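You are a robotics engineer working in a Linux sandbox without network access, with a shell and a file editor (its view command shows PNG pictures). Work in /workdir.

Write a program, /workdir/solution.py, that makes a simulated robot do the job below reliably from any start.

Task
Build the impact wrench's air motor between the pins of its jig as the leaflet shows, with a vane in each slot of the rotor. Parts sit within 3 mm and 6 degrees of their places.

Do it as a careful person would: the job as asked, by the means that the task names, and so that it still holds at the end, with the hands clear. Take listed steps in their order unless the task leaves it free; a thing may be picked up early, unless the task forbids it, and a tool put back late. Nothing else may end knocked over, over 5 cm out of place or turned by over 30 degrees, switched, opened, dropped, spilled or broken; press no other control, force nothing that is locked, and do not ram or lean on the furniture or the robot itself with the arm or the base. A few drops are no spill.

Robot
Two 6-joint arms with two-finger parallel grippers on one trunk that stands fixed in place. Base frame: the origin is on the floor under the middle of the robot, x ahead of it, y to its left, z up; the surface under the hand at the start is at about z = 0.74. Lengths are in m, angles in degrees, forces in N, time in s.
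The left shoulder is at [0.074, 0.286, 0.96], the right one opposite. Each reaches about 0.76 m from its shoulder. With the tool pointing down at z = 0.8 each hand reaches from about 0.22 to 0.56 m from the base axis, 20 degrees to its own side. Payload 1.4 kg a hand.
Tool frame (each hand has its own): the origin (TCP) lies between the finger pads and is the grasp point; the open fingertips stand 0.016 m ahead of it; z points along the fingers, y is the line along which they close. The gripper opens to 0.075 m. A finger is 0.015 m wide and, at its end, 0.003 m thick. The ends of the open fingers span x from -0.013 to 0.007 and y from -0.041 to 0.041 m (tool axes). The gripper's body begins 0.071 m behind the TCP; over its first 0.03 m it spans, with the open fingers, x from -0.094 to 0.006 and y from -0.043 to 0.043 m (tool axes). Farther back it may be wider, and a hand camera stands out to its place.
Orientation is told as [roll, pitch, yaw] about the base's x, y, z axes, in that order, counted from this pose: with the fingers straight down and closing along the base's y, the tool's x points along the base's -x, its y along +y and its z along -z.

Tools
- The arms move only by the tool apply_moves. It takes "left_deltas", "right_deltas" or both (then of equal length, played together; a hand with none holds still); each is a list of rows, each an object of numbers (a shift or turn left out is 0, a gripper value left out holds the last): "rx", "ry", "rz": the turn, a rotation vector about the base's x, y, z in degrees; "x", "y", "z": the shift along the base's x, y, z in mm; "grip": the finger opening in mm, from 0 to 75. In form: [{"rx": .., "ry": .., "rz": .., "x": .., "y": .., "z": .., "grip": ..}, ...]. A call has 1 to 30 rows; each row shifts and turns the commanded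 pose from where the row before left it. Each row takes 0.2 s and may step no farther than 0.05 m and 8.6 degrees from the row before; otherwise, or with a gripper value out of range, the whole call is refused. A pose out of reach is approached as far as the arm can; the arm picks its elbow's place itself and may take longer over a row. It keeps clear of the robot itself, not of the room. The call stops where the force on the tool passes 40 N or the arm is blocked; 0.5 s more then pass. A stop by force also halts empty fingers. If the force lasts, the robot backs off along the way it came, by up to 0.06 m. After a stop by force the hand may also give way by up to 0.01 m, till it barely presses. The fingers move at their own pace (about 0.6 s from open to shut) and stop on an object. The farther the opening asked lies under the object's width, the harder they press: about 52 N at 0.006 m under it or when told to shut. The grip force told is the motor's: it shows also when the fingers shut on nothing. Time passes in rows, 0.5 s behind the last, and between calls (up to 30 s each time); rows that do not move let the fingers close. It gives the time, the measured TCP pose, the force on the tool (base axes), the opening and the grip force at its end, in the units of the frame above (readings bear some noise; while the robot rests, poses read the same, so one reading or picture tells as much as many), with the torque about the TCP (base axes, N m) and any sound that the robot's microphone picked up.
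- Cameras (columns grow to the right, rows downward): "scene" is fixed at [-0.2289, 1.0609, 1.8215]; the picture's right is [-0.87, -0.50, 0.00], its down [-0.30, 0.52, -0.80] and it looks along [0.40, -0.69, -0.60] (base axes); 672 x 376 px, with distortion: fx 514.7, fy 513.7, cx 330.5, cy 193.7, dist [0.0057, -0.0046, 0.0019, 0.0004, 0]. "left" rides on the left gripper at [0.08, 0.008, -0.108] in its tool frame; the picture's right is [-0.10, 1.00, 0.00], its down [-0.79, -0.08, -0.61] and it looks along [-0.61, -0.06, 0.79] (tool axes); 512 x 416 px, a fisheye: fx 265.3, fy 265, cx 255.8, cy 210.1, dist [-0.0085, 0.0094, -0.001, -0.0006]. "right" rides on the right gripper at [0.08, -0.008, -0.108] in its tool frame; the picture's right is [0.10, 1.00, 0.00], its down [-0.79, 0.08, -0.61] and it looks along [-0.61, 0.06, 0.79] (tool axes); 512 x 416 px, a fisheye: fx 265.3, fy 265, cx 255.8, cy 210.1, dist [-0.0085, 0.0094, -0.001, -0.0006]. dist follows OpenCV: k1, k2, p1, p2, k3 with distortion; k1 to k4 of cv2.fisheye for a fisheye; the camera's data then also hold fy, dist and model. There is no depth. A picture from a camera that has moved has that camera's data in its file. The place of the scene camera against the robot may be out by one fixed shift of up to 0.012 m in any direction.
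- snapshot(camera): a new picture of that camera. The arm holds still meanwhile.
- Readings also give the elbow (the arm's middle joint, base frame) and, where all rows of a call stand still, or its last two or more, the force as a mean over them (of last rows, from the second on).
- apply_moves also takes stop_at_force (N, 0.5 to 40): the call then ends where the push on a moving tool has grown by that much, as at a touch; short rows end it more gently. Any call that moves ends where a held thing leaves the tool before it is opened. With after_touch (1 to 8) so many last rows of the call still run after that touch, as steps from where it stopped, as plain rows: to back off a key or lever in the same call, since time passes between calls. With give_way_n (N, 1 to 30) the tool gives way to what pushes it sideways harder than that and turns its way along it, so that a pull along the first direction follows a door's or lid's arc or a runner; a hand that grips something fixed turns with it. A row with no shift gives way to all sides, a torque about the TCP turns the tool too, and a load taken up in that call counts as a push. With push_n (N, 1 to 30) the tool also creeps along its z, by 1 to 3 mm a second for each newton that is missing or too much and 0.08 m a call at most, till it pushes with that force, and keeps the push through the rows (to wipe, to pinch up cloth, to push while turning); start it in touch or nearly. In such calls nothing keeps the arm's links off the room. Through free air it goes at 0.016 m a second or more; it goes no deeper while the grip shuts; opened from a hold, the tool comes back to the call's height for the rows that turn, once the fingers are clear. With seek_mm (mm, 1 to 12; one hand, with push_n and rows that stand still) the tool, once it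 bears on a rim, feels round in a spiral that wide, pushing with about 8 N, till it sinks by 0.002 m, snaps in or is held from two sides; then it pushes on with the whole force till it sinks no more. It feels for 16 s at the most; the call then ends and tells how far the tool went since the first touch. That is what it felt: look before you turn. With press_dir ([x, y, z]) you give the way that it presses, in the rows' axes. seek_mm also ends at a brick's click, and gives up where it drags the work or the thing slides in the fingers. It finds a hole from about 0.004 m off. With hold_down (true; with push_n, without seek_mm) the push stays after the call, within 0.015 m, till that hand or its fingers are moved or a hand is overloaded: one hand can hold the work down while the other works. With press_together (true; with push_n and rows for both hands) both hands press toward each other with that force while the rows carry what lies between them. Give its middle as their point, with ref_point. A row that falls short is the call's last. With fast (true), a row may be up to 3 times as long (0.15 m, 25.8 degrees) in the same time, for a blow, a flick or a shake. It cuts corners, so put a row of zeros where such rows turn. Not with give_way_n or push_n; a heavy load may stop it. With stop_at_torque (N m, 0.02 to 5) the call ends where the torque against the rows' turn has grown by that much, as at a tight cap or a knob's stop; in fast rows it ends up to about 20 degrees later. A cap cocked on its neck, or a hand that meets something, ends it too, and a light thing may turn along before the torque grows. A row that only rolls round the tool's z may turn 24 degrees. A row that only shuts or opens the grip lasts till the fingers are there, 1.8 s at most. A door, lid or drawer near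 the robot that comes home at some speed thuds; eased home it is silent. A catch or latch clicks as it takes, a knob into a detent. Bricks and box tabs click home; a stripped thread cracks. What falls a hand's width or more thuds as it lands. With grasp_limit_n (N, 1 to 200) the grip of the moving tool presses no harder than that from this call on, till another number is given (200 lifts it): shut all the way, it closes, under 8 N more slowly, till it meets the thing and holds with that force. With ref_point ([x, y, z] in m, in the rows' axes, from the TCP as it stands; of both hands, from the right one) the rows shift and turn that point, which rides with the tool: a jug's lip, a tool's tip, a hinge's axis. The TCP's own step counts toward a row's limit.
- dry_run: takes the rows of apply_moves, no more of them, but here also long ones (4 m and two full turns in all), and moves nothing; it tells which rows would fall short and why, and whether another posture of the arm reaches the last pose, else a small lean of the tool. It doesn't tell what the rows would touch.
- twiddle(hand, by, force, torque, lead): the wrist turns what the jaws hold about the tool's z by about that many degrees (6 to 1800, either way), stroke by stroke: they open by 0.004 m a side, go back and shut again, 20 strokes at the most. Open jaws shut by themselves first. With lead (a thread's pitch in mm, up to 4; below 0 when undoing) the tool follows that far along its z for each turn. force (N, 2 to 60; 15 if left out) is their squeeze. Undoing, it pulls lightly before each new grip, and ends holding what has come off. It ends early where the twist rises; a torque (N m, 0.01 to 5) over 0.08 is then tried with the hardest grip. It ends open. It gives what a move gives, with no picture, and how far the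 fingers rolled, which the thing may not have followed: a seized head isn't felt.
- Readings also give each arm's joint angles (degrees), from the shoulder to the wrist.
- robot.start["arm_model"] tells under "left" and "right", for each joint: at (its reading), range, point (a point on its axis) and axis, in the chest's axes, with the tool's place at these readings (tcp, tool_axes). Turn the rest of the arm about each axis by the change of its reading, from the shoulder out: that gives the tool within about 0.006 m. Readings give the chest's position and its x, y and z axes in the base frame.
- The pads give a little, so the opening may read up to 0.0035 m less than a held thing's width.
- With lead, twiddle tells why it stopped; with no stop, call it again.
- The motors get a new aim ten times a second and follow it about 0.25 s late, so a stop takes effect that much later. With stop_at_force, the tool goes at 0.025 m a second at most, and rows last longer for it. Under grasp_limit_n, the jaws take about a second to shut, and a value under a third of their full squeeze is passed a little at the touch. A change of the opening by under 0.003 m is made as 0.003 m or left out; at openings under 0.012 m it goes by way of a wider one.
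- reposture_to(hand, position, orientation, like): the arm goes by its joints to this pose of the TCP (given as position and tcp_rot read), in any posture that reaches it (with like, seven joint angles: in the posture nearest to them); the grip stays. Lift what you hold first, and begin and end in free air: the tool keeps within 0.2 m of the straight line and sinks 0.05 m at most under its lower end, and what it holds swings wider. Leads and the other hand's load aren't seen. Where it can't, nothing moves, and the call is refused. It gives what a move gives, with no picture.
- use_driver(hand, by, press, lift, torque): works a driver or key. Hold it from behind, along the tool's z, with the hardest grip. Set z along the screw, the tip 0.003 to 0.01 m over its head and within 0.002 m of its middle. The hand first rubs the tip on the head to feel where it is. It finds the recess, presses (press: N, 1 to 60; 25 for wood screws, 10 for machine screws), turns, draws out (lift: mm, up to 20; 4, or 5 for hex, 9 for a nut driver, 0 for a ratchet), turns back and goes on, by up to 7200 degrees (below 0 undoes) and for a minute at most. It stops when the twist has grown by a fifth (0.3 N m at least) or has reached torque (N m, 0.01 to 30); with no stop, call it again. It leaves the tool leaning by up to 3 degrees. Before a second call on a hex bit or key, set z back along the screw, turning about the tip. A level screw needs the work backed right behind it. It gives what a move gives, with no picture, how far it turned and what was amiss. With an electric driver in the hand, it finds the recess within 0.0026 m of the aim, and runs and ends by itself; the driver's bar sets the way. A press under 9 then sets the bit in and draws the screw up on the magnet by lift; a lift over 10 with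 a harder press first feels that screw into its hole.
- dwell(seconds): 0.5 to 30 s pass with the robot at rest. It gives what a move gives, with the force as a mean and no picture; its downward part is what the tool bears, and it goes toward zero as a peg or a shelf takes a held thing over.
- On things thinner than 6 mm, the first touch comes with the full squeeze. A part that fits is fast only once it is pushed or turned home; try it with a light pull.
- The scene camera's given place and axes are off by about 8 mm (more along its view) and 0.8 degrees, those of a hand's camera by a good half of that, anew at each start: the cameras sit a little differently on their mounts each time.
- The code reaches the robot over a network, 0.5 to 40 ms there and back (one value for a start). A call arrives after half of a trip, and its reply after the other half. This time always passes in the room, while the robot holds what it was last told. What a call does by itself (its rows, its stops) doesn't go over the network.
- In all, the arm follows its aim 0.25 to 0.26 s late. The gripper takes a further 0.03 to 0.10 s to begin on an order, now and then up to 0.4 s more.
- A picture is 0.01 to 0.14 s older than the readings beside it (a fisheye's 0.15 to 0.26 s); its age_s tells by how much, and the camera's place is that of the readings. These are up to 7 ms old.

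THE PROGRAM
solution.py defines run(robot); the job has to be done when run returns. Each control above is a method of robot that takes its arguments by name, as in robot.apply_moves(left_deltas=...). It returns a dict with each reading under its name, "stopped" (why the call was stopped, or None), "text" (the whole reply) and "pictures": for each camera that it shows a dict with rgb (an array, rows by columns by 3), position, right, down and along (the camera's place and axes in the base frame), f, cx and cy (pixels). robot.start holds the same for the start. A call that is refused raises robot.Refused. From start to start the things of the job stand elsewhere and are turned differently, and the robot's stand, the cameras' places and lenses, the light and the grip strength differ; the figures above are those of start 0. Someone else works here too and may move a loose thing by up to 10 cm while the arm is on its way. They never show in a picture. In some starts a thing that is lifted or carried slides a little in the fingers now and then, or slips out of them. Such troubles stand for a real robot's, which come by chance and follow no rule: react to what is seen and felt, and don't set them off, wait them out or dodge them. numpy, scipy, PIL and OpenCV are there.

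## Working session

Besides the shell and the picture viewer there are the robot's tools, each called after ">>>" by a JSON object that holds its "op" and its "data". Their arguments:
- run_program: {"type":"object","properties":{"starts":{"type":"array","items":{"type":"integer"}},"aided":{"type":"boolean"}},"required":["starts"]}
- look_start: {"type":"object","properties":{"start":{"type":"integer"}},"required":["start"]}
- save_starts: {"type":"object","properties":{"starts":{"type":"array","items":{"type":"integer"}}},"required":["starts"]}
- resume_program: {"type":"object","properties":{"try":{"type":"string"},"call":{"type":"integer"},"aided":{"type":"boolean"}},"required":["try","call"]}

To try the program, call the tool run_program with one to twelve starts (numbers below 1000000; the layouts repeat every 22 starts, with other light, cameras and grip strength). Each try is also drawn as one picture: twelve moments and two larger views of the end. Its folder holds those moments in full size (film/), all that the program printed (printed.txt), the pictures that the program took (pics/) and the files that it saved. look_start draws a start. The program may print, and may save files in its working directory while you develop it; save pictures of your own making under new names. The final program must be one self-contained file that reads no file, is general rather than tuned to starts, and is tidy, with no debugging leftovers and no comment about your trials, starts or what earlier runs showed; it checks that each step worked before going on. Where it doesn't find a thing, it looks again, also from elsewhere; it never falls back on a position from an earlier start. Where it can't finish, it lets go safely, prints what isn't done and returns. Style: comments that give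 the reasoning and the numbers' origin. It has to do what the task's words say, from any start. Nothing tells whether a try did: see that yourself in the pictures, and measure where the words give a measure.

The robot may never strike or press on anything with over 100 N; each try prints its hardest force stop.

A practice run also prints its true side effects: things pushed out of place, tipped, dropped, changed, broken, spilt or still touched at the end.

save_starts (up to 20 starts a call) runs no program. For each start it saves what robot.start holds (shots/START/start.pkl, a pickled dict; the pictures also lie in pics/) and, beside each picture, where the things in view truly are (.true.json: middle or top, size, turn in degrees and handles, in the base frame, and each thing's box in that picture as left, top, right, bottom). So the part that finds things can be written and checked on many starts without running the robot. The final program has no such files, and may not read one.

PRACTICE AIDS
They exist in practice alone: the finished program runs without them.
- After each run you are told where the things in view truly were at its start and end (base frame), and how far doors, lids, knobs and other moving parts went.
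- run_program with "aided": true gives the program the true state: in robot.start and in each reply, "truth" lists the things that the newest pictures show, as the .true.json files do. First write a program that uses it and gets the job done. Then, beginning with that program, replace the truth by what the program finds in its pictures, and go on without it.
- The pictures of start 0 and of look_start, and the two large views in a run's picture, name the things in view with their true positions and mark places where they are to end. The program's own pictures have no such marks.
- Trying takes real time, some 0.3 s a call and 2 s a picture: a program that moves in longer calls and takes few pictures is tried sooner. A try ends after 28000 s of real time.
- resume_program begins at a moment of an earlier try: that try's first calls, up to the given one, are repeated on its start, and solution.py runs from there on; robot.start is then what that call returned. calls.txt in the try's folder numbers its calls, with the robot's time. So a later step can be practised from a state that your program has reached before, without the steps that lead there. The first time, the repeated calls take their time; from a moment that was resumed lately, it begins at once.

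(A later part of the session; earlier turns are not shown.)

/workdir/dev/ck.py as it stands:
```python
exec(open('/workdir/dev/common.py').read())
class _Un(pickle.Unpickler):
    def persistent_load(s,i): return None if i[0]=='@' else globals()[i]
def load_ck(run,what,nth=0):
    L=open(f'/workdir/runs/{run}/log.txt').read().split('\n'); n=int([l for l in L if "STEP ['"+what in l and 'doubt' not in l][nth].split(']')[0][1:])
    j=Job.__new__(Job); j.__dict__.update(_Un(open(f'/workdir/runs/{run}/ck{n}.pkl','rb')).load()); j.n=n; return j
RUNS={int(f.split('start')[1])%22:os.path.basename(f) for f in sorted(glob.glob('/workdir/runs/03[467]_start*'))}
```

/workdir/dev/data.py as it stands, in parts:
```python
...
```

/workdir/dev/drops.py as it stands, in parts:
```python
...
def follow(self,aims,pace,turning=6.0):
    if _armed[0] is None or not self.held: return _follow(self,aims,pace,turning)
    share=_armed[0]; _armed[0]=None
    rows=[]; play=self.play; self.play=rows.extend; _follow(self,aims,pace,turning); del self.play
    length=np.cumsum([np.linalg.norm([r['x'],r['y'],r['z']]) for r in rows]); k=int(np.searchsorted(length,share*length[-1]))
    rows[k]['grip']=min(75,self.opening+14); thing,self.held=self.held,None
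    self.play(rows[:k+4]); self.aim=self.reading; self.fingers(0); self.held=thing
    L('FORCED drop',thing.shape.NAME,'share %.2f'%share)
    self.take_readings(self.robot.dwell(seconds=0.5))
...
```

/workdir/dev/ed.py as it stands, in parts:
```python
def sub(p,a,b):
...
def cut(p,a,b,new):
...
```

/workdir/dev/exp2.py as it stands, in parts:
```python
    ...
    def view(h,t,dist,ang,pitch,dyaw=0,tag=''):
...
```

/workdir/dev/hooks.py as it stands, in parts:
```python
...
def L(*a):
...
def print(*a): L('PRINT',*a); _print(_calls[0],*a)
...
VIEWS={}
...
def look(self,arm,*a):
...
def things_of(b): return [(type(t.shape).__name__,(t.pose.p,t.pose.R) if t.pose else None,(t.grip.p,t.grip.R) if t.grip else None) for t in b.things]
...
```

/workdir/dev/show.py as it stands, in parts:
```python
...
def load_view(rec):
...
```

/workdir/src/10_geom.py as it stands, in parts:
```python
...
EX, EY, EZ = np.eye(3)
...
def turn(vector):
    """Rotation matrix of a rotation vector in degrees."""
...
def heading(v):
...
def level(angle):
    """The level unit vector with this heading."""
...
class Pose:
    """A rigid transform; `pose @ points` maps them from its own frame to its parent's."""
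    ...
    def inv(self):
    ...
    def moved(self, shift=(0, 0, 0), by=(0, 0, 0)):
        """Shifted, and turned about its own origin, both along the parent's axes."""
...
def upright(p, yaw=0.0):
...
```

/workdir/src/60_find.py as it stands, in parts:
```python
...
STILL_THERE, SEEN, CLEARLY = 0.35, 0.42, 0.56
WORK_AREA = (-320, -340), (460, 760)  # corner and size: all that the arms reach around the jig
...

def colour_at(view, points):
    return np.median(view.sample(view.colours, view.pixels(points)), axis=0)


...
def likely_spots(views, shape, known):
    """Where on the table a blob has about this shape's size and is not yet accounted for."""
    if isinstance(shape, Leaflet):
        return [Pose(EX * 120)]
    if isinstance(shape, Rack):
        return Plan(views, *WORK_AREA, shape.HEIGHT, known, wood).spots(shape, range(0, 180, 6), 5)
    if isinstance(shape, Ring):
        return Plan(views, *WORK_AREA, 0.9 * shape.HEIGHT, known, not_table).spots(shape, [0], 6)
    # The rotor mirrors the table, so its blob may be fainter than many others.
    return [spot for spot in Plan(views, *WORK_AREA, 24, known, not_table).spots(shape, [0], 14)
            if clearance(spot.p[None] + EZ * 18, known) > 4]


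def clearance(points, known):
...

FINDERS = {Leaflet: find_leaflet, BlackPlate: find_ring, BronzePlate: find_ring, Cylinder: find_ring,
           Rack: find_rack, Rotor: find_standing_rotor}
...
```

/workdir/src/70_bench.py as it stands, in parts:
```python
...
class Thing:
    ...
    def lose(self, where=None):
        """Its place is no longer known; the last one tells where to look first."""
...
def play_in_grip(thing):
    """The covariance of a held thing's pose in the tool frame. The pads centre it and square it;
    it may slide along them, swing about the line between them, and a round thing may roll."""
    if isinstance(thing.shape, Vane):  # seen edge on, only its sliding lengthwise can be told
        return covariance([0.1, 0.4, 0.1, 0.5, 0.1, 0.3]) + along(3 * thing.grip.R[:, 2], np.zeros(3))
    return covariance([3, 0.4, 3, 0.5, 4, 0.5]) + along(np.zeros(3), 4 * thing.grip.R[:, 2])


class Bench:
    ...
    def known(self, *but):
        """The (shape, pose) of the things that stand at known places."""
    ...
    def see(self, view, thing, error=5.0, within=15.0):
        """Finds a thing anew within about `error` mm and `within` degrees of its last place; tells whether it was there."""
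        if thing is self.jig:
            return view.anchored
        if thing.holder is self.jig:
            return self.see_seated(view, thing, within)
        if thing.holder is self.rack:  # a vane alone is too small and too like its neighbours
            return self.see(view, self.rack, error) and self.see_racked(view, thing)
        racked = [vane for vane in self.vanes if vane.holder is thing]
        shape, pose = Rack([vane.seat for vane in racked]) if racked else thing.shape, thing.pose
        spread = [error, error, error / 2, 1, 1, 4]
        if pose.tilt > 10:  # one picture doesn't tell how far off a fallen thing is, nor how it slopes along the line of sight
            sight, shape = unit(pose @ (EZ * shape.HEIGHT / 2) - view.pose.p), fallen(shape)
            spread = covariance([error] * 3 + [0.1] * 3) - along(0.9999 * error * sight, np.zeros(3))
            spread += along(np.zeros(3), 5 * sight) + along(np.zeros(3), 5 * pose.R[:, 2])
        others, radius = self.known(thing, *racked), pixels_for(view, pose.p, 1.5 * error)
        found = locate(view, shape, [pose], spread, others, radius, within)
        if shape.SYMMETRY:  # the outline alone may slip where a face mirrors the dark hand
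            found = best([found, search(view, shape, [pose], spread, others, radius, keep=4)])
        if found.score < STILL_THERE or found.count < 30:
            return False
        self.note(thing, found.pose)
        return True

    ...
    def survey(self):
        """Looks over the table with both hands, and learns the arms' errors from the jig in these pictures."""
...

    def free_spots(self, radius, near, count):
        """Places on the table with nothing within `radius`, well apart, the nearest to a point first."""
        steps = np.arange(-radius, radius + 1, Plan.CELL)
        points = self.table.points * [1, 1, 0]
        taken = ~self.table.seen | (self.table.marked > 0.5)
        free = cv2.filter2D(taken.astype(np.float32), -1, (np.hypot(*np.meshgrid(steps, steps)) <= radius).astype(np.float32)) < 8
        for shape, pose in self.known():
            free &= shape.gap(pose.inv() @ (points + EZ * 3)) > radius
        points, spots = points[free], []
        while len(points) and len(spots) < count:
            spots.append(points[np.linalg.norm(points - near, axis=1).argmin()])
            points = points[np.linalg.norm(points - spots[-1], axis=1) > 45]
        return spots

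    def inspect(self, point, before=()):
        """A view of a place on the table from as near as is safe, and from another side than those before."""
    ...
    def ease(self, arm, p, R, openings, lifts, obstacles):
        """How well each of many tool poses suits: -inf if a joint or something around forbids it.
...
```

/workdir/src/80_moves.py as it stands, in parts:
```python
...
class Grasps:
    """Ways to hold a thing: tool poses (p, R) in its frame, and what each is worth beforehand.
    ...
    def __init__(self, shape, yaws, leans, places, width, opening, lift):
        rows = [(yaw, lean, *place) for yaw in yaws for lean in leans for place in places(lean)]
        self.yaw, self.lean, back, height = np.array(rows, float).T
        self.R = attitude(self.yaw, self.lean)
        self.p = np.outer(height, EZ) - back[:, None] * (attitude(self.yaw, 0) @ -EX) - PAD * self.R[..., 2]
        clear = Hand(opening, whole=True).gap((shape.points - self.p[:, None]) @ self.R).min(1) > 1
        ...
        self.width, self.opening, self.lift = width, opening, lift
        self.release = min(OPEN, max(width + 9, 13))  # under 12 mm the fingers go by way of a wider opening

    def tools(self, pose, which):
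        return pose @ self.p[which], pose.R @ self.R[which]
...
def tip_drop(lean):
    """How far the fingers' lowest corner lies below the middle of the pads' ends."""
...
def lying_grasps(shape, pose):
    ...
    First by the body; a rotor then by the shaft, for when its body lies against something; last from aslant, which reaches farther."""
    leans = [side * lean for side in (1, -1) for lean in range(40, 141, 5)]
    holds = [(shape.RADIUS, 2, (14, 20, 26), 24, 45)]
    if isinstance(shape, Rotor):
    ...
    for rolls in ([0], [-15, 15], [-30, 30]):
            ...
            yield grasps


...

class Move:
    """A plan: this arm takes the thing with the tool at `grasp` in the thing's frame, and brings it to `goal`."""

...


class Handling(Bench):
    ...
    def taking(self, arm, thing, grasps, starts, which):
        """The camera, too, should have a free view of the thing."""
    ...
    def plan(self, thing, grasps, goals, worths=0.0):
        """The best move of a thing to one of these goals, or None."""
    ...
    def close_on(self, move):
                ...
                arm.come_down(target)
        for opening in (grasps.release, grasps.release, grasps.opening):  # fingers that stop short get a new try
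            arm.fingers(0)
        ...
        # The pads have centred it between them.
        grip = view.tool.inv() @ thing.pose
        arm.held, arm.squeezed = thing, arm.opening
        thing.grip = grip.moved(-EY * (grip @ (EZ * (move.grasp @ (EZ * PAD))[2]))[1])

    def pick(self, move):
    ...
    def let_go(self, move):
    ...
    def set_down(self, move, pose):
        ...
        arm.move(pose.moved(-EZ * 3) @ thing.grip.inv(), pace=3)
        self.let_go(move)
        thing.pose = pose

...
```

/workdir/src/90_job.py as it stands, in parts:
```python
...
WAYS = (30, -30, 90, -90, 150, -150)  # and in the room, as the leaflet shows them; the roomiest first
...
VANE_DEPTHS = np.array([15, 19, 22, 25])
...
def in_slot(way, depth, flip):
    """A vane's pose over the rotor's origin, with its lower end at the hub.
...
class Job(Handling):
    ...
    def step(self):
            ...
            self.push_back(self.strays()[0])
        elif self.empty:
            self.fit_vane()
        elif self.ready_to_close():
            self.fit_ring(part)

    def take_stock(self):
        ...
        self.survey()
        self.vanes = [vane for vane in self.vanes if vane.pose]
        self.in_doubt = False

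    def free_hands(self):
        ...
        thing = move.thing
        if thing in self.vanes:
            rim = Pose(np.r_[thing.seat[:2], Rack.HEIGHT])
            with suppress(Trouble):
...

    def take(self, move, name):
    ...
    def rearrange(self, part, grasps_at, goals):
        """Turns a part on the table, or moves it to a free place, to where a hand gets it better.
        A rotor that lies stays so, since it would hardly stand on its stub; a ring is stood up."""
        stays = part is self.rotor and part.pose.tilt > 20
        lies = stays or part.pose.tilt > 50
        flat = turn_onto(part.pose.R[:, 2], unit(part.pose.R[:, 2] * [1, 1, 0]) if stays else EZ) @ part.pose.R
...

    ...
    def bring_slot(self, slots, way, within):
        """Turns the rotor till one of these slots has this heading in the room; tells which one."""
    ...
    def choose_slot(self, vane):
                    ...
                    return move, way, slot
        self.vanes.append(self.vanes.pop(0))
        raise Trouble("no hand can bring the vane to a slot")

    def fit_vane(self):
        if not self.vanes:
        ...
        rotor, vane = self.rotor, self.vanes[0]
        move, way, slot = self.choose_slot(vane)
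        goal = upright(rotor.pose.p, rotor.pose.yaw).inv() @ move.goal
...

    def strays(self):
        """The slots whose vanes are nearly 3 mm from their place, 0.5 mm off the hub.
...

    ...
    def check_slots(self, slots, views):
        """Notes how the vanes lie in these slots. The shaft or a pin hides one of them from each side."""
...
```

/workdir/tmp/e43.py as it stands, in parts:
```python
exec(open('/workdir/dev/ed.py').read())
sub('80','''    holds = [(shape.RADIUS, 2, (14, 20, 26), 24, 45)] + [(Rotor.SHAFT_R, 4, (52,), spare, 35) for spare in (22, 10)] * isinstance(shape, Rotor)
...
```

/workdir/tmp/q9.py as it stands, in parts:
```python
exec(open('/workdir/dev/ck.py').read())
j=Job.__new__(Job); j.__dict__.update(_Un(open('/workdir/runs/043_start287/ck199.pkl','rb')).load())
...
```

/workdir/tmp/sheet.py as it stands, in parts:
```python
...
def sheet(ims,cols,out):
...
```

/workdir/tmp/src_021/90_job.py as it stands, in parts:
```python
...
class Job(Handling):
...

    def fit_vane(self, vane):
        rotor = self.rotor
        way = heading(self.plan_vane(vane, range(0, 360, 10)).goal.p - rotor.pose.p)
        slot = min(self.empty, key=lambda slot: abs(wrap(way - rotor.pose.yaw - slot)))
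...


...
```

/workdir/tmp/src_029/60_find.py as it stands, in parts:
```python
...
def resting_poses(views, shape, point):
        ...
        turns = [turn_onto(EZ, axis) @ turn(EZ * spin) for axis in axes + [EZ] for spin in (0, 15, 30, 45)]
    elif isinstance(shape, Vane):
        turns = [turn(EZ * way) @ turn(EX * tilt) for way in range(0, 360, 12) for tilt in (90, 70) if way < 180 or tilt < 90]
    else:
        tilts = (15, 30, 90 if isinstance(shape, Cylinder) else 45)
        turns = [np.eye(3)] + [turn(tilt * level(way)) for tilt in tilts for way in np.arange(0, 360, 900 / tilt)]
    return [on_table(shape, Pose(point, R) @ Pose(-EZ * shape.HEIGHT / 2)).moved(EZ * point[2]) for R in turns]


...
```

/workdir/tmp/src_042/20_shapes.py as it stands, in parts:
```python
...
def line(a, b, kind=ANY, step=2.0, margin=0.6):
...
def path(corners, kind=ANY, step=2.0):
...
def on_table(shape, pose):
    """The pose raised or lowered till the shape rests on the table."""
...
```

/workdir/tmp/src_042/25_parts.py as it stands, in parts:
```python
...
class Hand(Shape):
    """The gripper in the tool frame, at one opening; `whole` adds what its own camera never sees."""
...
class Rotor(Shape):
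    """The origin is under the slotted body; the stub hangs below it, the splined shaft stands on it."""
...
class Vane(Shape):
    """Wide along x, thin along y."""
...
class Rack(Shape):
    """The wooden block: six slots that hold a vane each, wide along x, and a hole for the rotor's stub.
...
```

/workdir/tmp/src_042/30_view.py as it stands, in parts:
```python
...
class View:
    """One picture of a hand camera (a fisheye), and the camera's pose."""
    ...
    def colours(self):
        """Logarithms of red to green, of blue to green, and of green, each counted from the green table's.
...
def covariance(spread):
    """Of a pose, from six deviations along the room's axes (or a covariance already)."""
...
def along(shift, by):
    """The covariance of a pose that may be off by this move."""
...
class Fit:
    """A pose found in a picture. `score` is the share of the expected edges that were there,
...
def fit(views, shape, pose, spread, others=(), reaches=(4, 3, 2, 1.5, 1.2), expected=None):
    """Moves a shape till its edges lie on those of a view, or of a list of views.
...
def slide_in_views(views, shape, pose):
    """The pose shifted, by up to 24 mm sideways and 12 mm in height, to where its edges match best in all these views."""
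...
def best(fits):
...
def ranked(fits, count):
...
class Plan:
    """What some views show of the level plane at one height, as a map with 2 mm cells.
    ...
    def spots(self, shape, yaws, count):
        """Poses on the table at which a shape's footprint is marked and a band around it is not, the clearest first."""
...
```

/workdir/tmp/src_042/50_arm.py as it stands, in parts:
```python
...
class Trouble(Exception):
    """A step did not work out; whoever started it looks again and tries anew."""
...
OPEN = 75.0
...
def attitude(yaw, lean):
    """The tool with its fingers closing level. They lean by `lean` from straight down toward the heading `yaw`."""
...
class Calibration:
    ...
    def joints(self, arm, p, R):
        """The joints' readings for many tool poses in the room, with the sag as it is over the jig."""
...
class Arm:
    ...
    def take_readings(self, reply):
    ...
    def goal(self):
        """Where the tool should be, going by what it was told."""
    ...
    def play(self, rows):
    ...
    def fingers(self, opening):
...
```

```bash
cd /workdir && cat > tmp/v1.py <<'E'
exec(open('/workdir/dev/ck.py').read())
rng=np.random.default_rng(0)
def att(T): z=T.R[:,2]; yaw=heading(np.cross(T.R[:,1],EZ)); return yaw,np.degrees(np.arctan2(z@level(yaw),-z[2]))
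def edge_grasps(pose,leans=range(30,61,5)):
    # closing along the vane's x; the fingers' lowest corner level with its underside
    up=np.sign(pose.R[2,1]); out=[]
    g=Grasps.__new__(Grasps); rows=[(yaw,s*l) for yaw,s in ((-90*up,1),(90*up,-1)) for l in leans]
    g.yaw,g.lean=np.array(rows,float).T; g.R=attitude(g.yaw,g.lean)
    tip=g.R@np.array([[6.5,0,16],[-6.5,0,16]]).T  # n,3,2
    k=(tip[:,1,:]*up).argmin(1); corner=tip[np.arange(len(k)),:,k]
    g.p=np.array([0,-up*0.9,Vane.HEIGHT-5])-corner
    g.worth=np.zeros(len(k)); g.width=11; g.opening=24; g.lift=28; g.release=16
    return g
tot=0;ok=0
for run in ['044_start333','044_start332','044_start334','044_start338','044_start341','044_start342']:
    j=load_ck(run,'vane',5 if '333' not in run else 4)
    if run.endswith('333'): print(j.arms[0].chain.low,j.arms[0].chain.high)
    v=j.vanes[0]; j.vanes=[v]; v.holder=None
    res=[]
    for t in range(25):
        p=j.rack.pose.p*rng.uniform(0,1.3)+rng.normal(0,45,3); p[2]=0
        pose=on_table(v.shape,Pose(p,turn(EZ*rng.uniform(0,360))@turn(EX*90))@Pose(-EZ*20))
        v.pose=None
        if clearance(pose@v.shape.points,j.known())<8: continue
        found=[]
        for end in (Pose(),Pose(EZ*40,turn(EY*180))):
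            v.pose=pose@end; g=edge_grasps(v.pose)
            tk=[np.isfinite(j.taking(a,v,g,[v.pose],True)[0]).any() for a in j.arms]
            for way in WAYS:
                goals=[Pose(j.rotor.pose.p)@in_slot(way,15,f) for f in (0,180)]
                m=j.plan(v,g,goals)
                if m: found.append((round(m.merit),way,m.arm.side[0],np.round(att(v.pose@m.grasp)),np.round(att(m.goal@m.grasp))))
        tot+=1; ok+=bool(found)
        print(run[-3:],p[:2].round(),round(heading(pose.R[:,2])),len(found),max(found,key=lambda f:f[0]) if found else tk)
print(ok,tot)
E
python tmp/v1.py 2>&1 | cut -c1-130 | awk 'NR<45 || /^[0-9]+ [0-9]+$/'
```

```text
[-173.  -88.   30.  -88. -178. -118.] [148. 118. 175.  88.  -2. 118.]
333 [ -87. -283.] 173 0 [np.False_, np.False_]
333 [-63. -74.] 39 0 [np.True_, np.True_]
333 [-97. -10.] 18 0 [np.True_, np.True_]
333 [ -2. -87.] -52 0 [np.False_, np.False_]
333 [-38. -92.] 90 0 [np.False_, np.True_]
333 [  36. -152.] 76 0 [np.False_, np.True_]
333 [-115.  -82.] 6 0 [np.True_, np.True_]
332 [ 12. -92.] 163 0 [np.False_, np.False_]
332 [ -94. -272.] 47 0 [np.False_, np.True_]
332 [ 55. -61.] 34 0 [np.False_, np.False_]
332 [-59. -63.] -20 0 [np.True_, np.True_]
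332 [-13.  73.] 25 0 [np.True_, np.True_]
332 [-89. -85.] 93 0 [np.False_, np.True_]
332 [73. -5.] -92 0 [np.False_, np.False_]
334 [ 51. -81.] -174 0 [np.False_, np.False_]
334 [-147. -116.] 81 0 [np.False_, np.True_]
334 [ 50. -90.] -126 0 [np.False_, np.False_]
334 [-59. -63.] 94 0 [np.False_, np.True_]
338 [-89. -46.] -28 0 [np.True_, np.True_]
338 [-138.  -18.] 117 0 [np.False_, np.True_]
338 [-96. -59.] 121 0 [np.False_, np.True_]
338 [-160. -246.] -21 0 [np.True_, np.True_]
341 [ 70. -11.] 71 0 [np.False_, np.False_]
342 [ 61. -21.] -87 0 [np.False_, np.False_]
342 [-65. -38.] -111 0 [np.False_, np.False_]
342 [ -57. -243.] 49 0 [np.False_, np.True_]
342 [-79. -48.] 174 0 [np.False_, np.False_]
0 27
```

```bash
cd /workdir && cat > tmp/v2.py <<'E'
exec(open('/workdir/dev/ck.py').read())
for run in ['044_start333','044_start334','044_start341']:
    j=load_ck(run,'vane',4)
    print(run,'base',j.calibration.base.p,'rack',j.rack.pose.p)
    for name,pt in (('jig',np.array([0,0,100.])),('rack',j.rack.pose.p*[1,1,0]+[0,0,62]),('table',np.array([-90,-30,17.])),('t2',np.array([-150,-200,17.]))):
        print(name)
        for lean in (-55,-45,-35,-25,-15,0,45,55):
            yaws=np.arange(-180,180,15); R=attitude(yaws,lean+0*yaws); p=np.tile(pt,(len(yaws),1))
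            s=''
            for a in j.arms:
                room=np.min([a.chain.room(j.calibration.joints(a,p+EZ*l,R)) for l in (0,35)],axis=0)
                e=j.ease(a,p,R,[16],[0,35],j.known(*j.vanes))
                s+='  '+''.join('#' if np.isfinite(x) else 'o' if r>3 else '.' for x,r in zip(e,room))
            print('%4d'%lean,s)
E
python tmp/v2.py 2>&1 | head -76
```

```text
044_start333 base [-499.8   -29.34 -740.  ] rack [ -83.48 -168.04    1.8 ]
jig
 -55   ..#..............o......  .......o..............#.
 -45   ..#..............##.....  .......#..............#.
 -35   ..##.............##.....  .......#..............#.
 -25   ..#..............##.....  .......#..............#.
 -15   ..#..............##.....  ......................#.
   0   ........................  ........................
  45   .....##########.........  ..........##########....
  55   .....##########.........  ..........##########....
rack
 -55   ................o.......  .....###...........##o..
 -45   ................#.......  .....####..........####.
 -35   ........................  .....#####........#####.
 -25   ........................  .....######......#####..
 -15   ........................  ......################..
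   0   ........................  ......################..
  45   .....########...........  .......#############....
  55   .....o#######...........  ........############....
table
 -55   .oo.............oo......  .......oo............oo.
 -45   .ooo...........ooo......  .......ooo..........ooo.
 -35   .ooo...........ooo......  .......ooo..........ooo.
 -25   .oooo..........ooo......  .......oooo........oooo.
 -15   ..ooo.........oooo......  .......ooooo......ooooo.
   0   ..########ooooooo#......  .......###ooooooo######.
  45   ...oooo#########........  .........#######oooooo..
  55   ....oooooooooooo........  .........oooooooooooo...
t2
 -55   ................o.......  .....ooooo........ooooo.
 -45   o...............o.......  .....oooooo......oooooo.
 -35   o...............o.......  .....oooooooo..oooooooo.
 -25   o...............o.......  .....oooooooooooooooooo.
 -15   ................o.......  .....ooooooooooooooooo..
   0   ........................  ......oooooooooooooooo..
  45   ....ooooooooo...........  ........oooooooooooo....
  55   ....ooooooooo...........  ........ooooooooooo.....
044_start334 base [-508.68   -2.77 -740.  ] rack [ -18.09 -157.71    1.34]
jig
 -55   ..#..............o......  .......o..............#.
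 -45   ..#..............##.....  .......#..............#.
 -35   ..#..............##.....  .......#..............#.
 -25   ..#..............##.....  .......#..............#.
 -15   ..#...............#.....  .......#..............#.
   0   ........................  ........................
  45   .....##########.........  ..........##########....
  55   .....##########.........  ..........##########....
rack
 -55   ........................  .....###............#o..
 -45   ........................  .....###...........o##..
 -35   ........................  .....####..........o##..
 -25   ........................  .....####.........####..
 -15   ........................  .....#####.......#####..
   0   ........................  ......################..
  45   .......#####............  .......#############....
  55   ......o######...........  ........############....
table
 -55   .oo.............oo......  .......oo............oo.
 -45   .ooo............oo......  .......ooo..........ooo.
 -35   .ooo...........ooo......  .......ooo..........ooo.
 -25   .ooo...........ooo......  .......oooo........oooo.
 -15   ..ooo.........oooo......  .......ooooo......ooooo.
   0   ..######...oooooo#......  .......###ooooooo######.
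  45   ...ooo##########........  .........############o..
  55   ....oooooooooooo........  .........oooooooooooo...
t2
 -55   ................o.......  .....ooooo........ooooo.
 -45   o...............o.......  .....oooooo......oooooo.
 -35   o...............o.......  .....oooooooooooooooooo.
 -25   o...............o.......  .....oooooooooooooooooo.
 -15   ........................  .....ooooooooooooooooo..
   0   ........................  ......################..
  45   ....#########...........  ........############....
  55   ....ooooooooo...........  ........ooooooooooo.....
044_start341 base [-515.48   24.55 -740.  ] rack [ -33.43 -129.65    0.11]
jig
```

```bash
cd /workdir && cp -r src tmp/src_044 && cat dev/ed.py && cat > tmp/v3.py <<'E'
exec(open('/workdir/dev/show.py').read().split("if __name__")[0])
for run,key in (('044_start333',30000),('043_start324',None)):
    V=pickle.load(open(f'/workdir/runs/{run}/views.pkl','rb')); key=key or max(V)//10000*10000
    views=[load_view(V[key+k]) for k in range(8)]
    ims=[]
    for thr in (0.6,0.8,1.0):
      for h in (3,21):
        pl=Plan(views,*WORK_AREA,h,[],lambda r,b,l:r>thr)
        ims.append(cv2.cvtColor((pl.marked*255).astype(np.uint8)[::-1,::-1],cv2.COLOR_GRAY2BGR))
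        sp=pl.spots(Vane(),[0],5); print(run,thr,h,[s.p[:2].astype(int).tolist() for s in sp])
    sheet(ims,6,f'/workdir/tmp/b{run[-3:]}.png')
    for v in views:
        print([np.round(colour_at(v,np.array([p],float)),2).tolist() for p in ([-170,-260,3],[-170,-290,0])] if run[-3:]=='333' else '')
E
python tmp/v3.py; tail -30 runs/043_start324/printed.txt | cut -c1-200 | tail -5
```

```text
def sub(p,a,b):
    import glob
    p=glob.glob(f'/workdir/src/{p}*')[0] if '/' not in p else p
    s=open(p).read(); assert s.count(a)==1,(p,a,s.count(a)); open(p,'w').write(s.replace(a,b))
def cut(p,a,b,new):
    import glob
    p=glob.glob(f'/workdir/src/{p}*')[0] if '/' not in p else p
    s=open(p).read(); assert s.count(a)==1,(p,a,s.count(a)); i=s.index(a); j=s.index(b,i+len(a)) if b else len(s); open(p,'w').write(s[:i]+new+s[j:])
656 a vane is not to be found; looking again
682 a vane is not to be found; looking again
708 a vane is not to be found; looking again
734 a vane is not to be found; looking again
735 not done: vane, bronze end plateTraceback (most recent call last):
  File "/workdir/tmp/v3.py", line 4, in <module>
    views=[load_view(V[key+k]) for k in range(8)]
                     ~^^^^^^^
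KeyError: 30000
```

```bash
cd /workdir && cat > tmp/v3.py <<'E'
exec(open('/workdir/dev/common.py').read())
from PIL import Image
ims=[]
for run,n in (('044_start333',8),('043_start324',8)):
    fs=sorted(glob.glob(f'runs/{run}/pics/*t.png'),key=lambda f:int(os.path.basename(f).split('_')[0]))[-n:]
    for f in fs[2:4]+fs[4:8]:
        v=View.__new__(View); v.rgb=np.asarray(Image.open(f).convert('RGB')).astype(np.float32)
        r=v.colours[...,0]; b=v.colours[...,2]
        im=v.rgb[...,::-1].astype(np.uint8).copy()
        m=cv2.applyColorMap((np.clip(r/1.5,0,1)*255).astype(np.uint8),cv2.COLORMAP_JET)
        ims.append(np.vstack([im,m]))
sheet([cv2.resize(i,None,fx=.65,fy=.65,interpolation=cv2.INTER_AREA) for i in ims],6,'tmp/a.png')
E
python tmp/v3.py
```

```text
(no output)
```

View /workdir/tmp/a.png

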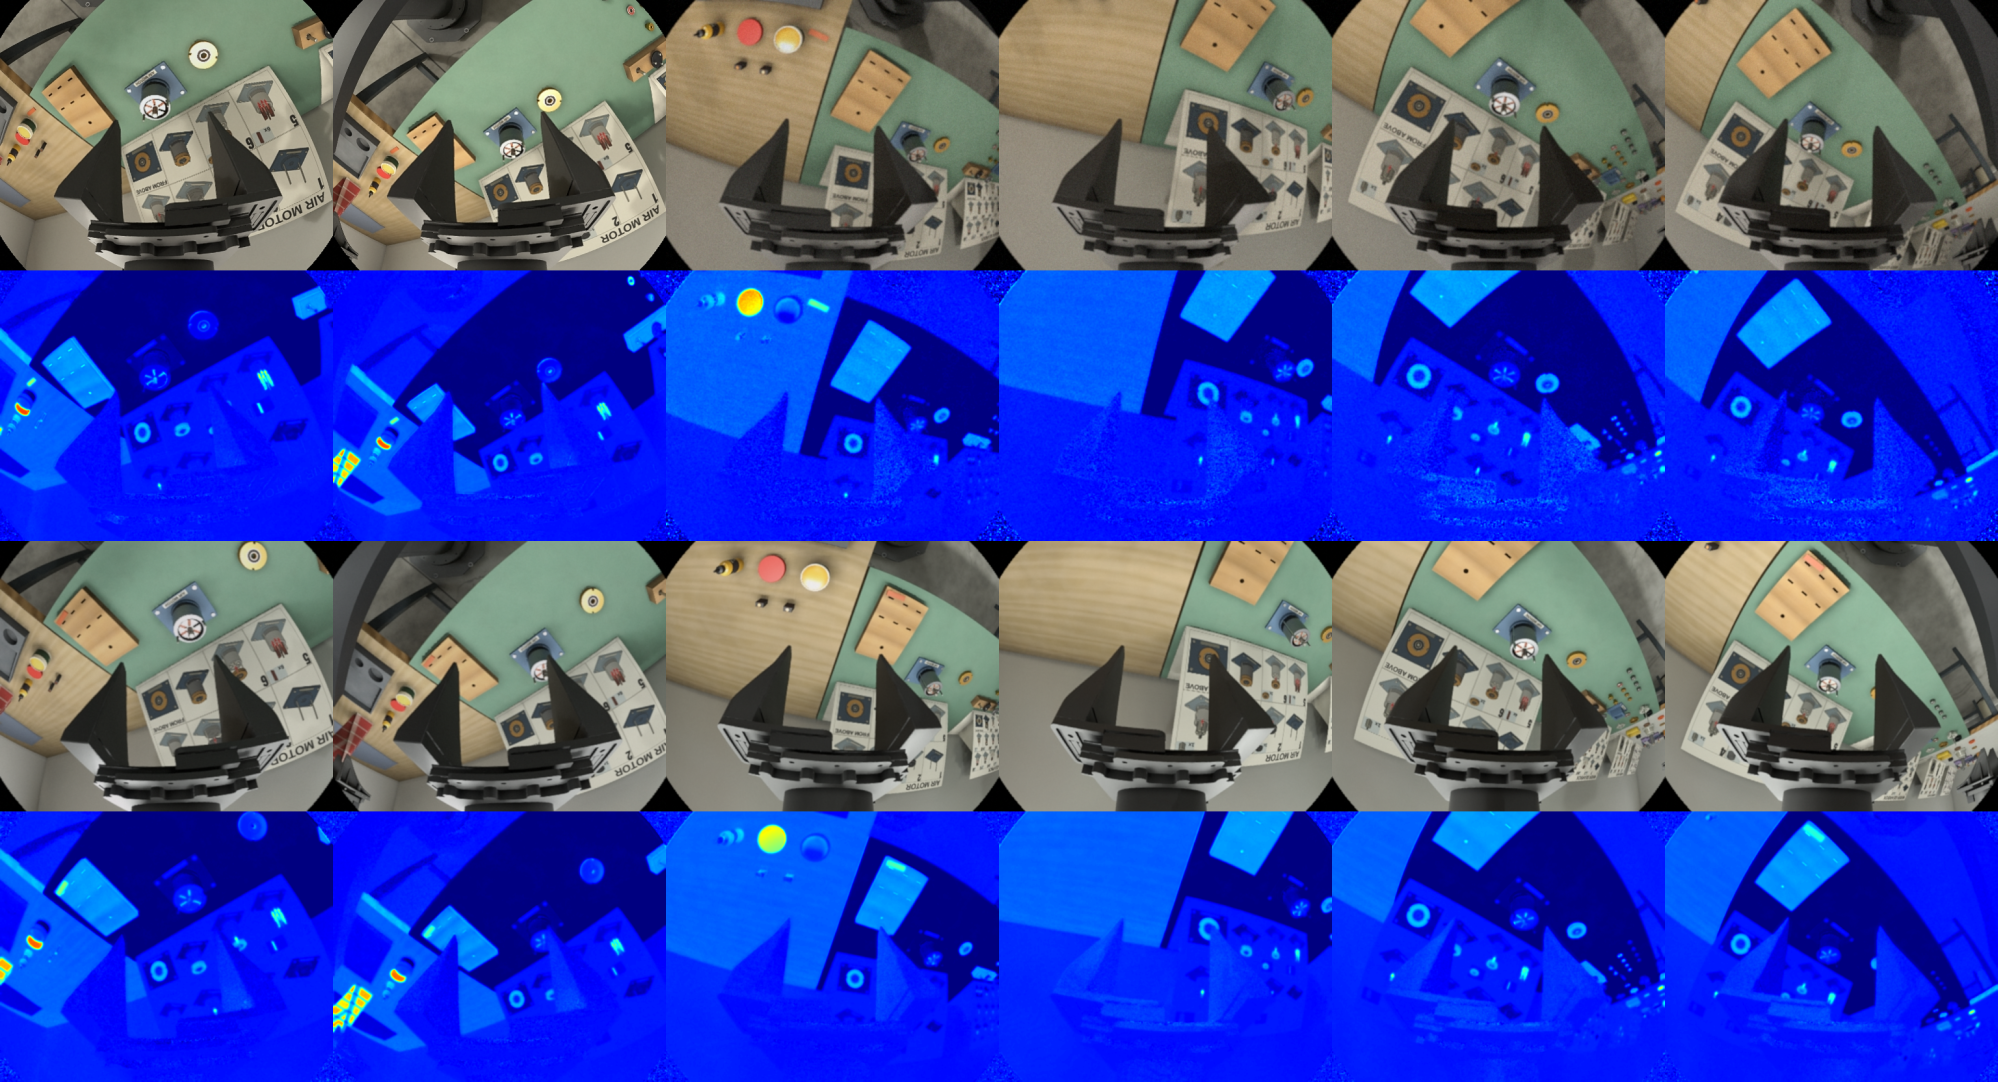

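```bash
cd /workdir && cat > tmp/e44.py <<'E'
exec(open('/workdir/dev/ed.py').read())
# finding
sub('60','''def colour_at(view, points):''','''def vane_red(red, blue, light):
    return red + 0.5 * blue > 0.5  # wood is nearly as red, but lacks blue


def colour_at(view, points):''')
sub('60','''    if isinstance(shape, Ring):
        return Plan(views, *WORK_AREA, 0.9''','''    if isinstance(shape, Vane):  # on the table, the jig's plate or the rack
        return [spot.moved(EZ * height) for height in (0, Rack.HEIGHT)
                for spot in Plan(views, *WORK_AREA, height + 3, [one for one in known if not isinstance(one[0], (Jig, Rack))], vane_red).spots(shape, [0], 4)]
    if isinstance(shape, Ring):
        return Plan(views, *WORK_AREA, 0.9''')
sub('60','''FINDERS = {''','''def lying_flat(middle, way):
    """A vane's pose with its top end toward this heading."""
    return Pose(middle, turn(EZ * (way + 90)) @ turn(EX * 90)) @ Pose(-EZ * Vane.HEIGHT / 2)


def find_lying_vane(views, shape, spot, known):
    """Its ends are alike: the one toward the robot is taken for the top."""
    starts = ranked([slide_in_views(views, shape, lying_flat(spot.p + EZ * 1.5, way)) for way in range(90, 270, 10)], 4)
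    spread, fits = [15, 15, 8, 0.1, 0.1, 10], []
    for start in starts:
        pose = fit(views, shape, start.pose, spread, known, (5, 4, 3, 2.5, 2)).pose
        red = np.mean([vane_red(*colour_at(view, pose @ line(EZ * 5, EZ * 35)[:, :3])) for view in views]) > 0.5
        fits.append(Fit(pose, red * np.mean([fit(view, shape, pose, [1] * 6, known, (2, 1.2)).score for view in views])))
    return best(fits)


FINDERS = {''')
# bench
sub('70','''    if isinstance(thing.shape, Vane):  # seen edge on, only its sliding lengthwise can be told
        return covariance([0.1, 0.4, 0.1, 0.5, 0.1, 0.3]) + along(3 * thing.grip.R[:, 2], np.zeros(3))
''','''    if isinstance(thing.shape, Vane):  # held by its faces it is seen edge on, and only its sliding lengthwise can be told
        slide, swing = (0.1, 0.1) if abs(thing.grip.R[1, 1]) > 0.7 else (1, 2)
        return covariance([slide, 0.4, slide, 0.5, swing, 0.3]) + along(3 * thing.grip.R[:, 2], np.zeros(3))
''')
sub('70','''            spread += along(np.zeros(3), 5 * sight) + along(np.zeros(3), 5 * pose.R[:, 2])
''','''            spread += sum(along(np.zeros(3), 5 * axis) for axis in ([sight, pose.R[:, 2]] if shape.SYMMETRY else [EZ]))
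''')
sub('70','''    def free_spots(self''','''    def find_vane(self, vane):
        """One that has fallen; the red blobs nearest to where it was lost come first."""
        known = self.known(vane)
        for spot in sorted(likely_spots(self.overview, vane.shape, known), key=lambda spot: np.linalg.norm((spot.p - vane.last.p)[:2])):
            with suppress(Trouble):
                views = [self.inspect(spot.p)]
                views.append(self.inspect(spot.p, views))
                found = find_lying_vane(views, vane.shape, spot, known)
                if found.score > SEEN:
                    vane.pose = found.pose
                    return
        raise Trouble("a vane is not to be found")

    def free_spots(self''')
# moves
sub('80','''        self.release = min(OPEN, max(width + 9, 13))  # under 12 mm the fingers go by way of a wider opening
''','''        self.release = min(OPEN, max(width + 9, 13))  # under 12 mm the fingers go by way of a wider opening
        self.press = 0  # how much lower the hand is sent before it shuts
''')
sub('80','''class Move:''','''def edge_grasps(leans, heights):
    """Of a vane that lies flat. It is only 3 mm high, so the fingertips are pressed onto what it lies on."""
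    places = lambda lean: [(np.sign(lean) * tip_drop(abs(abs(lean) - 90)), height) for height in heights]
    grasps = Grasps(Vane(), [90, 270], [side * lean for side in (1, -1) for lean in leans], places, 2 * Vane.HALF_X, 22, 25)
    grasps.worth = -0.3 * np.abs(np.abs(grasps.lean) - 80)
    grasps.release, grasps.press = 16, 5
    return grasps


class Move:''')
sub('80','''        for opening in (grasps.release, grasps.release, grasps.opening):  # fingers''','''        if grasps.press:
            arm.move(arm.goal.moved(-EZ * grasps.press), pace=2)
        for opening in (grasps.release, grasps.release, grasps.opening):  # fingers''')
sub('80','''        grip = view.tool.inv() @ thing.pose
''','''        grip = view.tool.inv() @ thing.pose
        if grasps.press:  # and its underside is level with the fingertips
            grip = view.tool.moved(EZ * ((thing.pose @ thing.shape.points)[:, 2].min() - (view.tool @ Hand(0).points)[:, 2].min())).inv() @ thing.pose
''')
# job
sub('90','''        self.vanes = [vane for vane in self.vanes if vane.pose]
''','')
sub('90','''        elif self.empty:
            self.fit_vane()
''','''        elif self.empty and any(vane.holder for vane in self.vanes):
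            self.fit_vane(next(vane for vane in self.vanes if vane.holder))
        elif self.empty:
            self.fit_fallen_vane()
''')
sub('90','''        if thing in self.vanes:
            rim''','''        if thing in self.vanes and thing.pose.tilt < 10:
            rim''')
sub('90','''        A rotor that lies stays so, since it would hardly stand on its stub; a ring is stood up."""
        stays = part is self.rotor and part.pose.tilt > 20
''','''        A rotor or a vane that lies stays so, since it would hardly stand; a ring is stood up."""
        stays = not isinstance(part.shape, Ring) and part.pose.tilt > 20
''')
sub('80','''    leans = [side * lean for side in (1, -1) for lean in range(40, 141, 5)]
''','''    if isinstance(shape, Vane):
        yield edge_grasps(range(45, 136, 5), (8, 20, 32))
        return
    leans = [side * lean for side in (1, -1) for lean in range(40, 141, 5)]
''')
sub('90','''        self.vanes.append(self.vanes.pop(0))
''','''        self.vanes.sort(key=lambda other: other is vane)
''')
cut('90','''    def fit_vane(self):''','''        move, way, slot = self.choose_slot''','''    def fit_vane(self, vane):
        rotor = self.rotor
''')
cut('90','''        self.let_go(move)
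        self.vanes.remove(vane)''','''    def strays''','''        self.leave_vane(move, slot)

    def fit_fallen_vane(self):
        """It can only be had by its edges, with the hand leaning forward, so it goes in with the hand leaning backward.
        That takes a free place on the table to start from, and the roomiest side of the cylinder."""
        if not self.vanes:
            raise Trouble("a vane is not to be found")
        self.vanes.append(self.vanes.pop(0))
        rotor, vane, grasps = self.rotor, self.vanes[-1], edge_grasps([45], [Vane.HEIGHT - 6])
        goals = lambda *ways: [upright(rotor.pose.p + 16.5 * level(way) + EZ * (Rotor.HEIGHT - VANE_DEPTHS[0]), way + flip) for way in ways for flip in (0, 180)]
        self.find_vane(vane)
        self.rearrange(vane, lambda pose: grasps, goals(*range(-40, 41, 5)))
        move = self.plan(vane, grasps, goals(*range(-40, 41, 5)))
        if move:
            slot = self.bring_slot(self.empty, heading(move.goal.p - rotor.pose.p), 2)
            move = self.plan(vane, grasps, goals(rotor.pose.yaw + slot))
        self.take(move, "vane")
        goal = upright(rotor.pose.p, rotor.pose.yaw).inv() @ move.goal
        rim = goal.moved(EZ * VANE_DEPTHS[0])
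        self.put_in(move, rotor, rim.moved(EZ * 25), [(self.enter, rim, (1, 0.3), crosswise), (self.seat, goal)])
        self.leave_vane(move, slot)

    def leave_vane(self, move, slot):
        self.let_go(move)
        move.thing.lose()
        self.check_slots([slot], [self.look(move.arm)])
        if slot in self.empty:
            raise Trouble("the vane is not to be seen in its slot")
        self.vanes.remove(move.thing)

''')
E
python tmp/e44.py && grep -n "SYMMETRY" src/20_shapes.py && cat > dev/vdrop.py <<'E'
# forced drops of vanes: the fingers open at a random point of a carry to the jig
import random
_left=[3]
_follow=Arm.follow
_armed=[None]
def follow(self,aims,pace,turning=6.0):
    if _armed[0] is None or not self.held: return _follow(self,aims,pace,turning)
    share=_armed[0]; _armed[0]=None
    rows=[]; play=self.play; self.play=rows.extend; _follow(self,aims,pace,turning); del self.play
    length=np.cumsum([np.linalg.norm([r['x'],r['y'],r['z']]) for r in rows]); k=int(np.searchsorted(length,share*length[-1]))
    rows[k]['grip']=min(75,self.opening+14); thing,self.held=self.held,None
    self.play(rows[:k+4]); self.aim=self.reading; self.fingers(0); self.held=thing
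    L('FORCED drop',thing.shape.NAME,'share %.2f'%share)
    self.take_readings(self.robot.dwell(seconds=0.5))
Arm.follow=follow
_put=Job.put_in
def put_in(self,move,*a):
    if move.thing in self.vanes and move.thing.pose.tilt<10 and _left[0] and a[0] is self.rotor:
        _left[0]-=1; _armed[0]=_rng.uniform(0.05,0.9)
    return _put(self,move,*a)
Job.put_in=put_in
_init=Job.__init__
def init(self,robot):
    global _rng
    _rng=random.Random(int(os.getcwd().split('start')[-1])); _init(self,robot)
Job.__init__=init
E
cat >> dev/hooks.py <<'E'
_flv=find_lying_vane
def find_lying_vane(views,shape,spot,known):
    f=_flv(views,shape,spot,known); L('  lying vane',[v.n for v in views],'spot',spot.p,'%.2f'%f.score,f.pose@(EZ*20),'head %.0f'%heading(f.pose.R[:,2]),[colour_at(v,f.pose@line(EZ*5,EZ*35)[:,:3]).round(2).tolist() for v in views]); return f
_fvn=Bench.find_vane
def find_vane(self,vane):
    for k,v in enumerate(self.overview):
        if v: VIEWS[10000*self.surveys+k]=dict(pic=v.pic,side='',tool=(v.tool.p,v.tool.R),mount=((v.tool.inv()@v.pose).p,(v.tool.inv()@v.pose).R),opening=75,things=things_of(self))
    if not self.overview[0]: self.survey()
    L('  spots',[s.p.astype(int).tolist() for s in likely_spots(self.overview,vane.shape,self.known(vane))],'last',vane.last.p); return _fvn(self,vane)
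Bench.find_vane=find_vane
E
./build.sh dev/vdrop.py; python -c "import solution"
```

```text
cat: dev/vdrop.py: No such file or directory
```

>>> {"op": "run_program", "data": {"starts": [343,349], "aided": true}}

```text
start 343: the program ran to its end; ended at 3014 s after 1943 calls; force stops 0; side effects: none; picture: runs/045_start343/film.png
truly, at the start (base frame, m): black end plate middle [0.51, 0.163, 0.746], turned 101.0 degrees; motor cylinder middle [0.52, 0.072, 0.76], turned -102.0 degrees; slotted rotor middle [0.62, -0.204, 0.783], turned -83.0 degrees; bronze end plate middle [0.651, 0.165, 0.746], turned -69.0 degrees; fibre vane middle [0.506, -0.182, 0.764], turned -83.0 degrees; fibre vane middle [0.551, -0.176, 0.764], turned -83.0 degrees; fibre vane middle [0.51, -0.216, 0.764], turned -83.0 degrees; fibre vane middle [0.555, -0.211, 0.764], turned -83.0 degrees; fibre vane middle [0.514, -0.251, 0.764], turned -83.0 degrees; fibre vane middle [0.559, -0.246, 0.764], turned -83.0 degrees; steel planet gear middle [0.466, 0.408, 0.746], turned -90.0 degrees; steel planet gear middle [0.466, 0.46, 0.746], turned -90.0 degrees; steel planet gear middle [0.466, 0.356, 0.746], turned -90.0 degrees; chisel grease pot middle [0.446, -0.387, 0.76], turned -90.0 degrees; steel planet gear middle [0.466, 0.304, 0.746], turned -90.0 degrees; care kit tray middle [0.281, -0.482, 0.752], turned -90.0 degrees
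truly, at the end (base frame, m): black end plate middle [0.601, -0.045, 0.762], turned 90.0 degrees; motor cylinder middle [0.601, -0.045, 0.788], turned -90.0 degrees; slotted rotor middle [0.601, -0.045, 0.793], turned -150.0 degrees; bronze end plate middle [0.601, -0.045, 0.814], turned -89.0 degrees; care kit tray middle [0.281, -0.482, 0.752], turned -90.0 degrees; chisel grease pot middle [0.446, -0.387, 0.76], turned -90.0 degrees; red pot lid middle [0.448, -0.478, 0.745], turned 90.0 degrees; steel planet gear middle [0.466, 0.408, 0.746], turned -90.0 degrees; steel planet gear middle [0.466, 0.356, 0.746], turned -90.0 degrees; steel planet gear middle [0.466, 0.46, 0.746], turned -90.0 degrees; small oil bottle middle [0.446, -0.557, 0.783], turned -90.0 degrees; steel planet gear middle [0.466, 0.304, 0.746], turned -90.0 degrees; spare motor brush middle [0.521, -0.427, 0.754], turned -90.0 degrees; bronze planet gear middle [0.521, 0.403, 0.745], turned -90.0 degrees; small ball bearing middle [0.521, 0.355, 0.744], turned -90.0 degrees; bronze planet gear middle [0.521, 0.455, 0.745], turned -90.0 degrees
1943 the air motor is built

start 349: the program ran to its end; ended at 625 s after 427 calls; force stops 0; side effects: none; picture: runs/045_start349/film.png
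truly, at the start (base frame, m): black end plate middle [0.366, 0.193, 0.746], turned 17.0 degrees; motor cylinder middle [0.416, -0.024, 0.76], turned -48.0 degrees; slotted rotor middle [0.525, -0.161, 0.783], turned -99.0 degrees; bronze end plate middle [0.54, 0.211, 0.746], turned -121.0 degrees; fibre vane middle [0.422, -0.108, 0.764], turned -99.0 degrees; fibre vane middle [0.466, -0.116, 0.764], turned -99.0 degrees; fibre vane middle [0.416, -0.143, 0.764], turned -99.0 degrees; fibre vane middle [0.46, -0.15, 0.764], turned -99.0 degrees; fibre vane middle [0.41, -0.177, 0.764], turned -99.0 degrees; fibre vane middle [0.454, -0.185, 0.764], turned -99.0 degrees; chisel grease pot middle [0.346, -0.337, 0.76], turned -90.0 degrees; vane rack middle [0.478, -0.153, 0.749], turned -99.0 degrees; spare motor brush middle [0.421, -0.377, 0.754], turned -90.0 degrees; red pot lid middle [0.348, -0.428, 0.745], turned 90.0 degrees; care kit tray middle [0.181, -0.432, 0.752], turned -90.0 degrees; spare motor brush middle [0.421, -0.437, 0.754], turned -90.0 degrees
truly, at the end (base frame, m): black end plate middle [0.501, 0.005, 0.762], turned -90.0 degrees; motor cylinder middle [0.501, 0.005, 0.788], turned -90.0 degrees; slotted rotor middle [0.501, 0.005, 0.793], turned -30.0 degrees; bronze end plate middle [0.501, 0.005, 0.814], turned -90.0 degrees; chisel grease pot middle [0.346, -0.337, 0.76], turned -90.0 degrees; care kit tray middle [0.181, -0.432, 0.752], turned -90.0 degrees; red pot lid middle [0.348, -0.428, 0.745], turned 90.0 degrees; small oil bottle middle [0.346, -0.507, 0.783], turned -90.0 degrees; steel planet gear middle [0.366, 0.406, 0.746], turned -90.0 degrees; steel planet gear middle [0.366, 0.354, 0.746], turned -90.0 degrees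; spare motor brush middle [0.421, -0.377, 0.754], turned -90.0 degrees; spare motor brush middle [0.421, -0.437, 0.754], turned -90.0 degrees; small ball bearing middle [0.421, 0.405, 0.744], turned -90.0 degrees; knurled nut middle [0.476, 0.44, 0.749], turned 90.0 degrees; black planet carrier middle [0.546, 0.412, 0.773], turned -90.0 degrees; motor pinion middle [0.546, 0.348, 0.772], turned -90.0 degrees
427 the air motor is built
```

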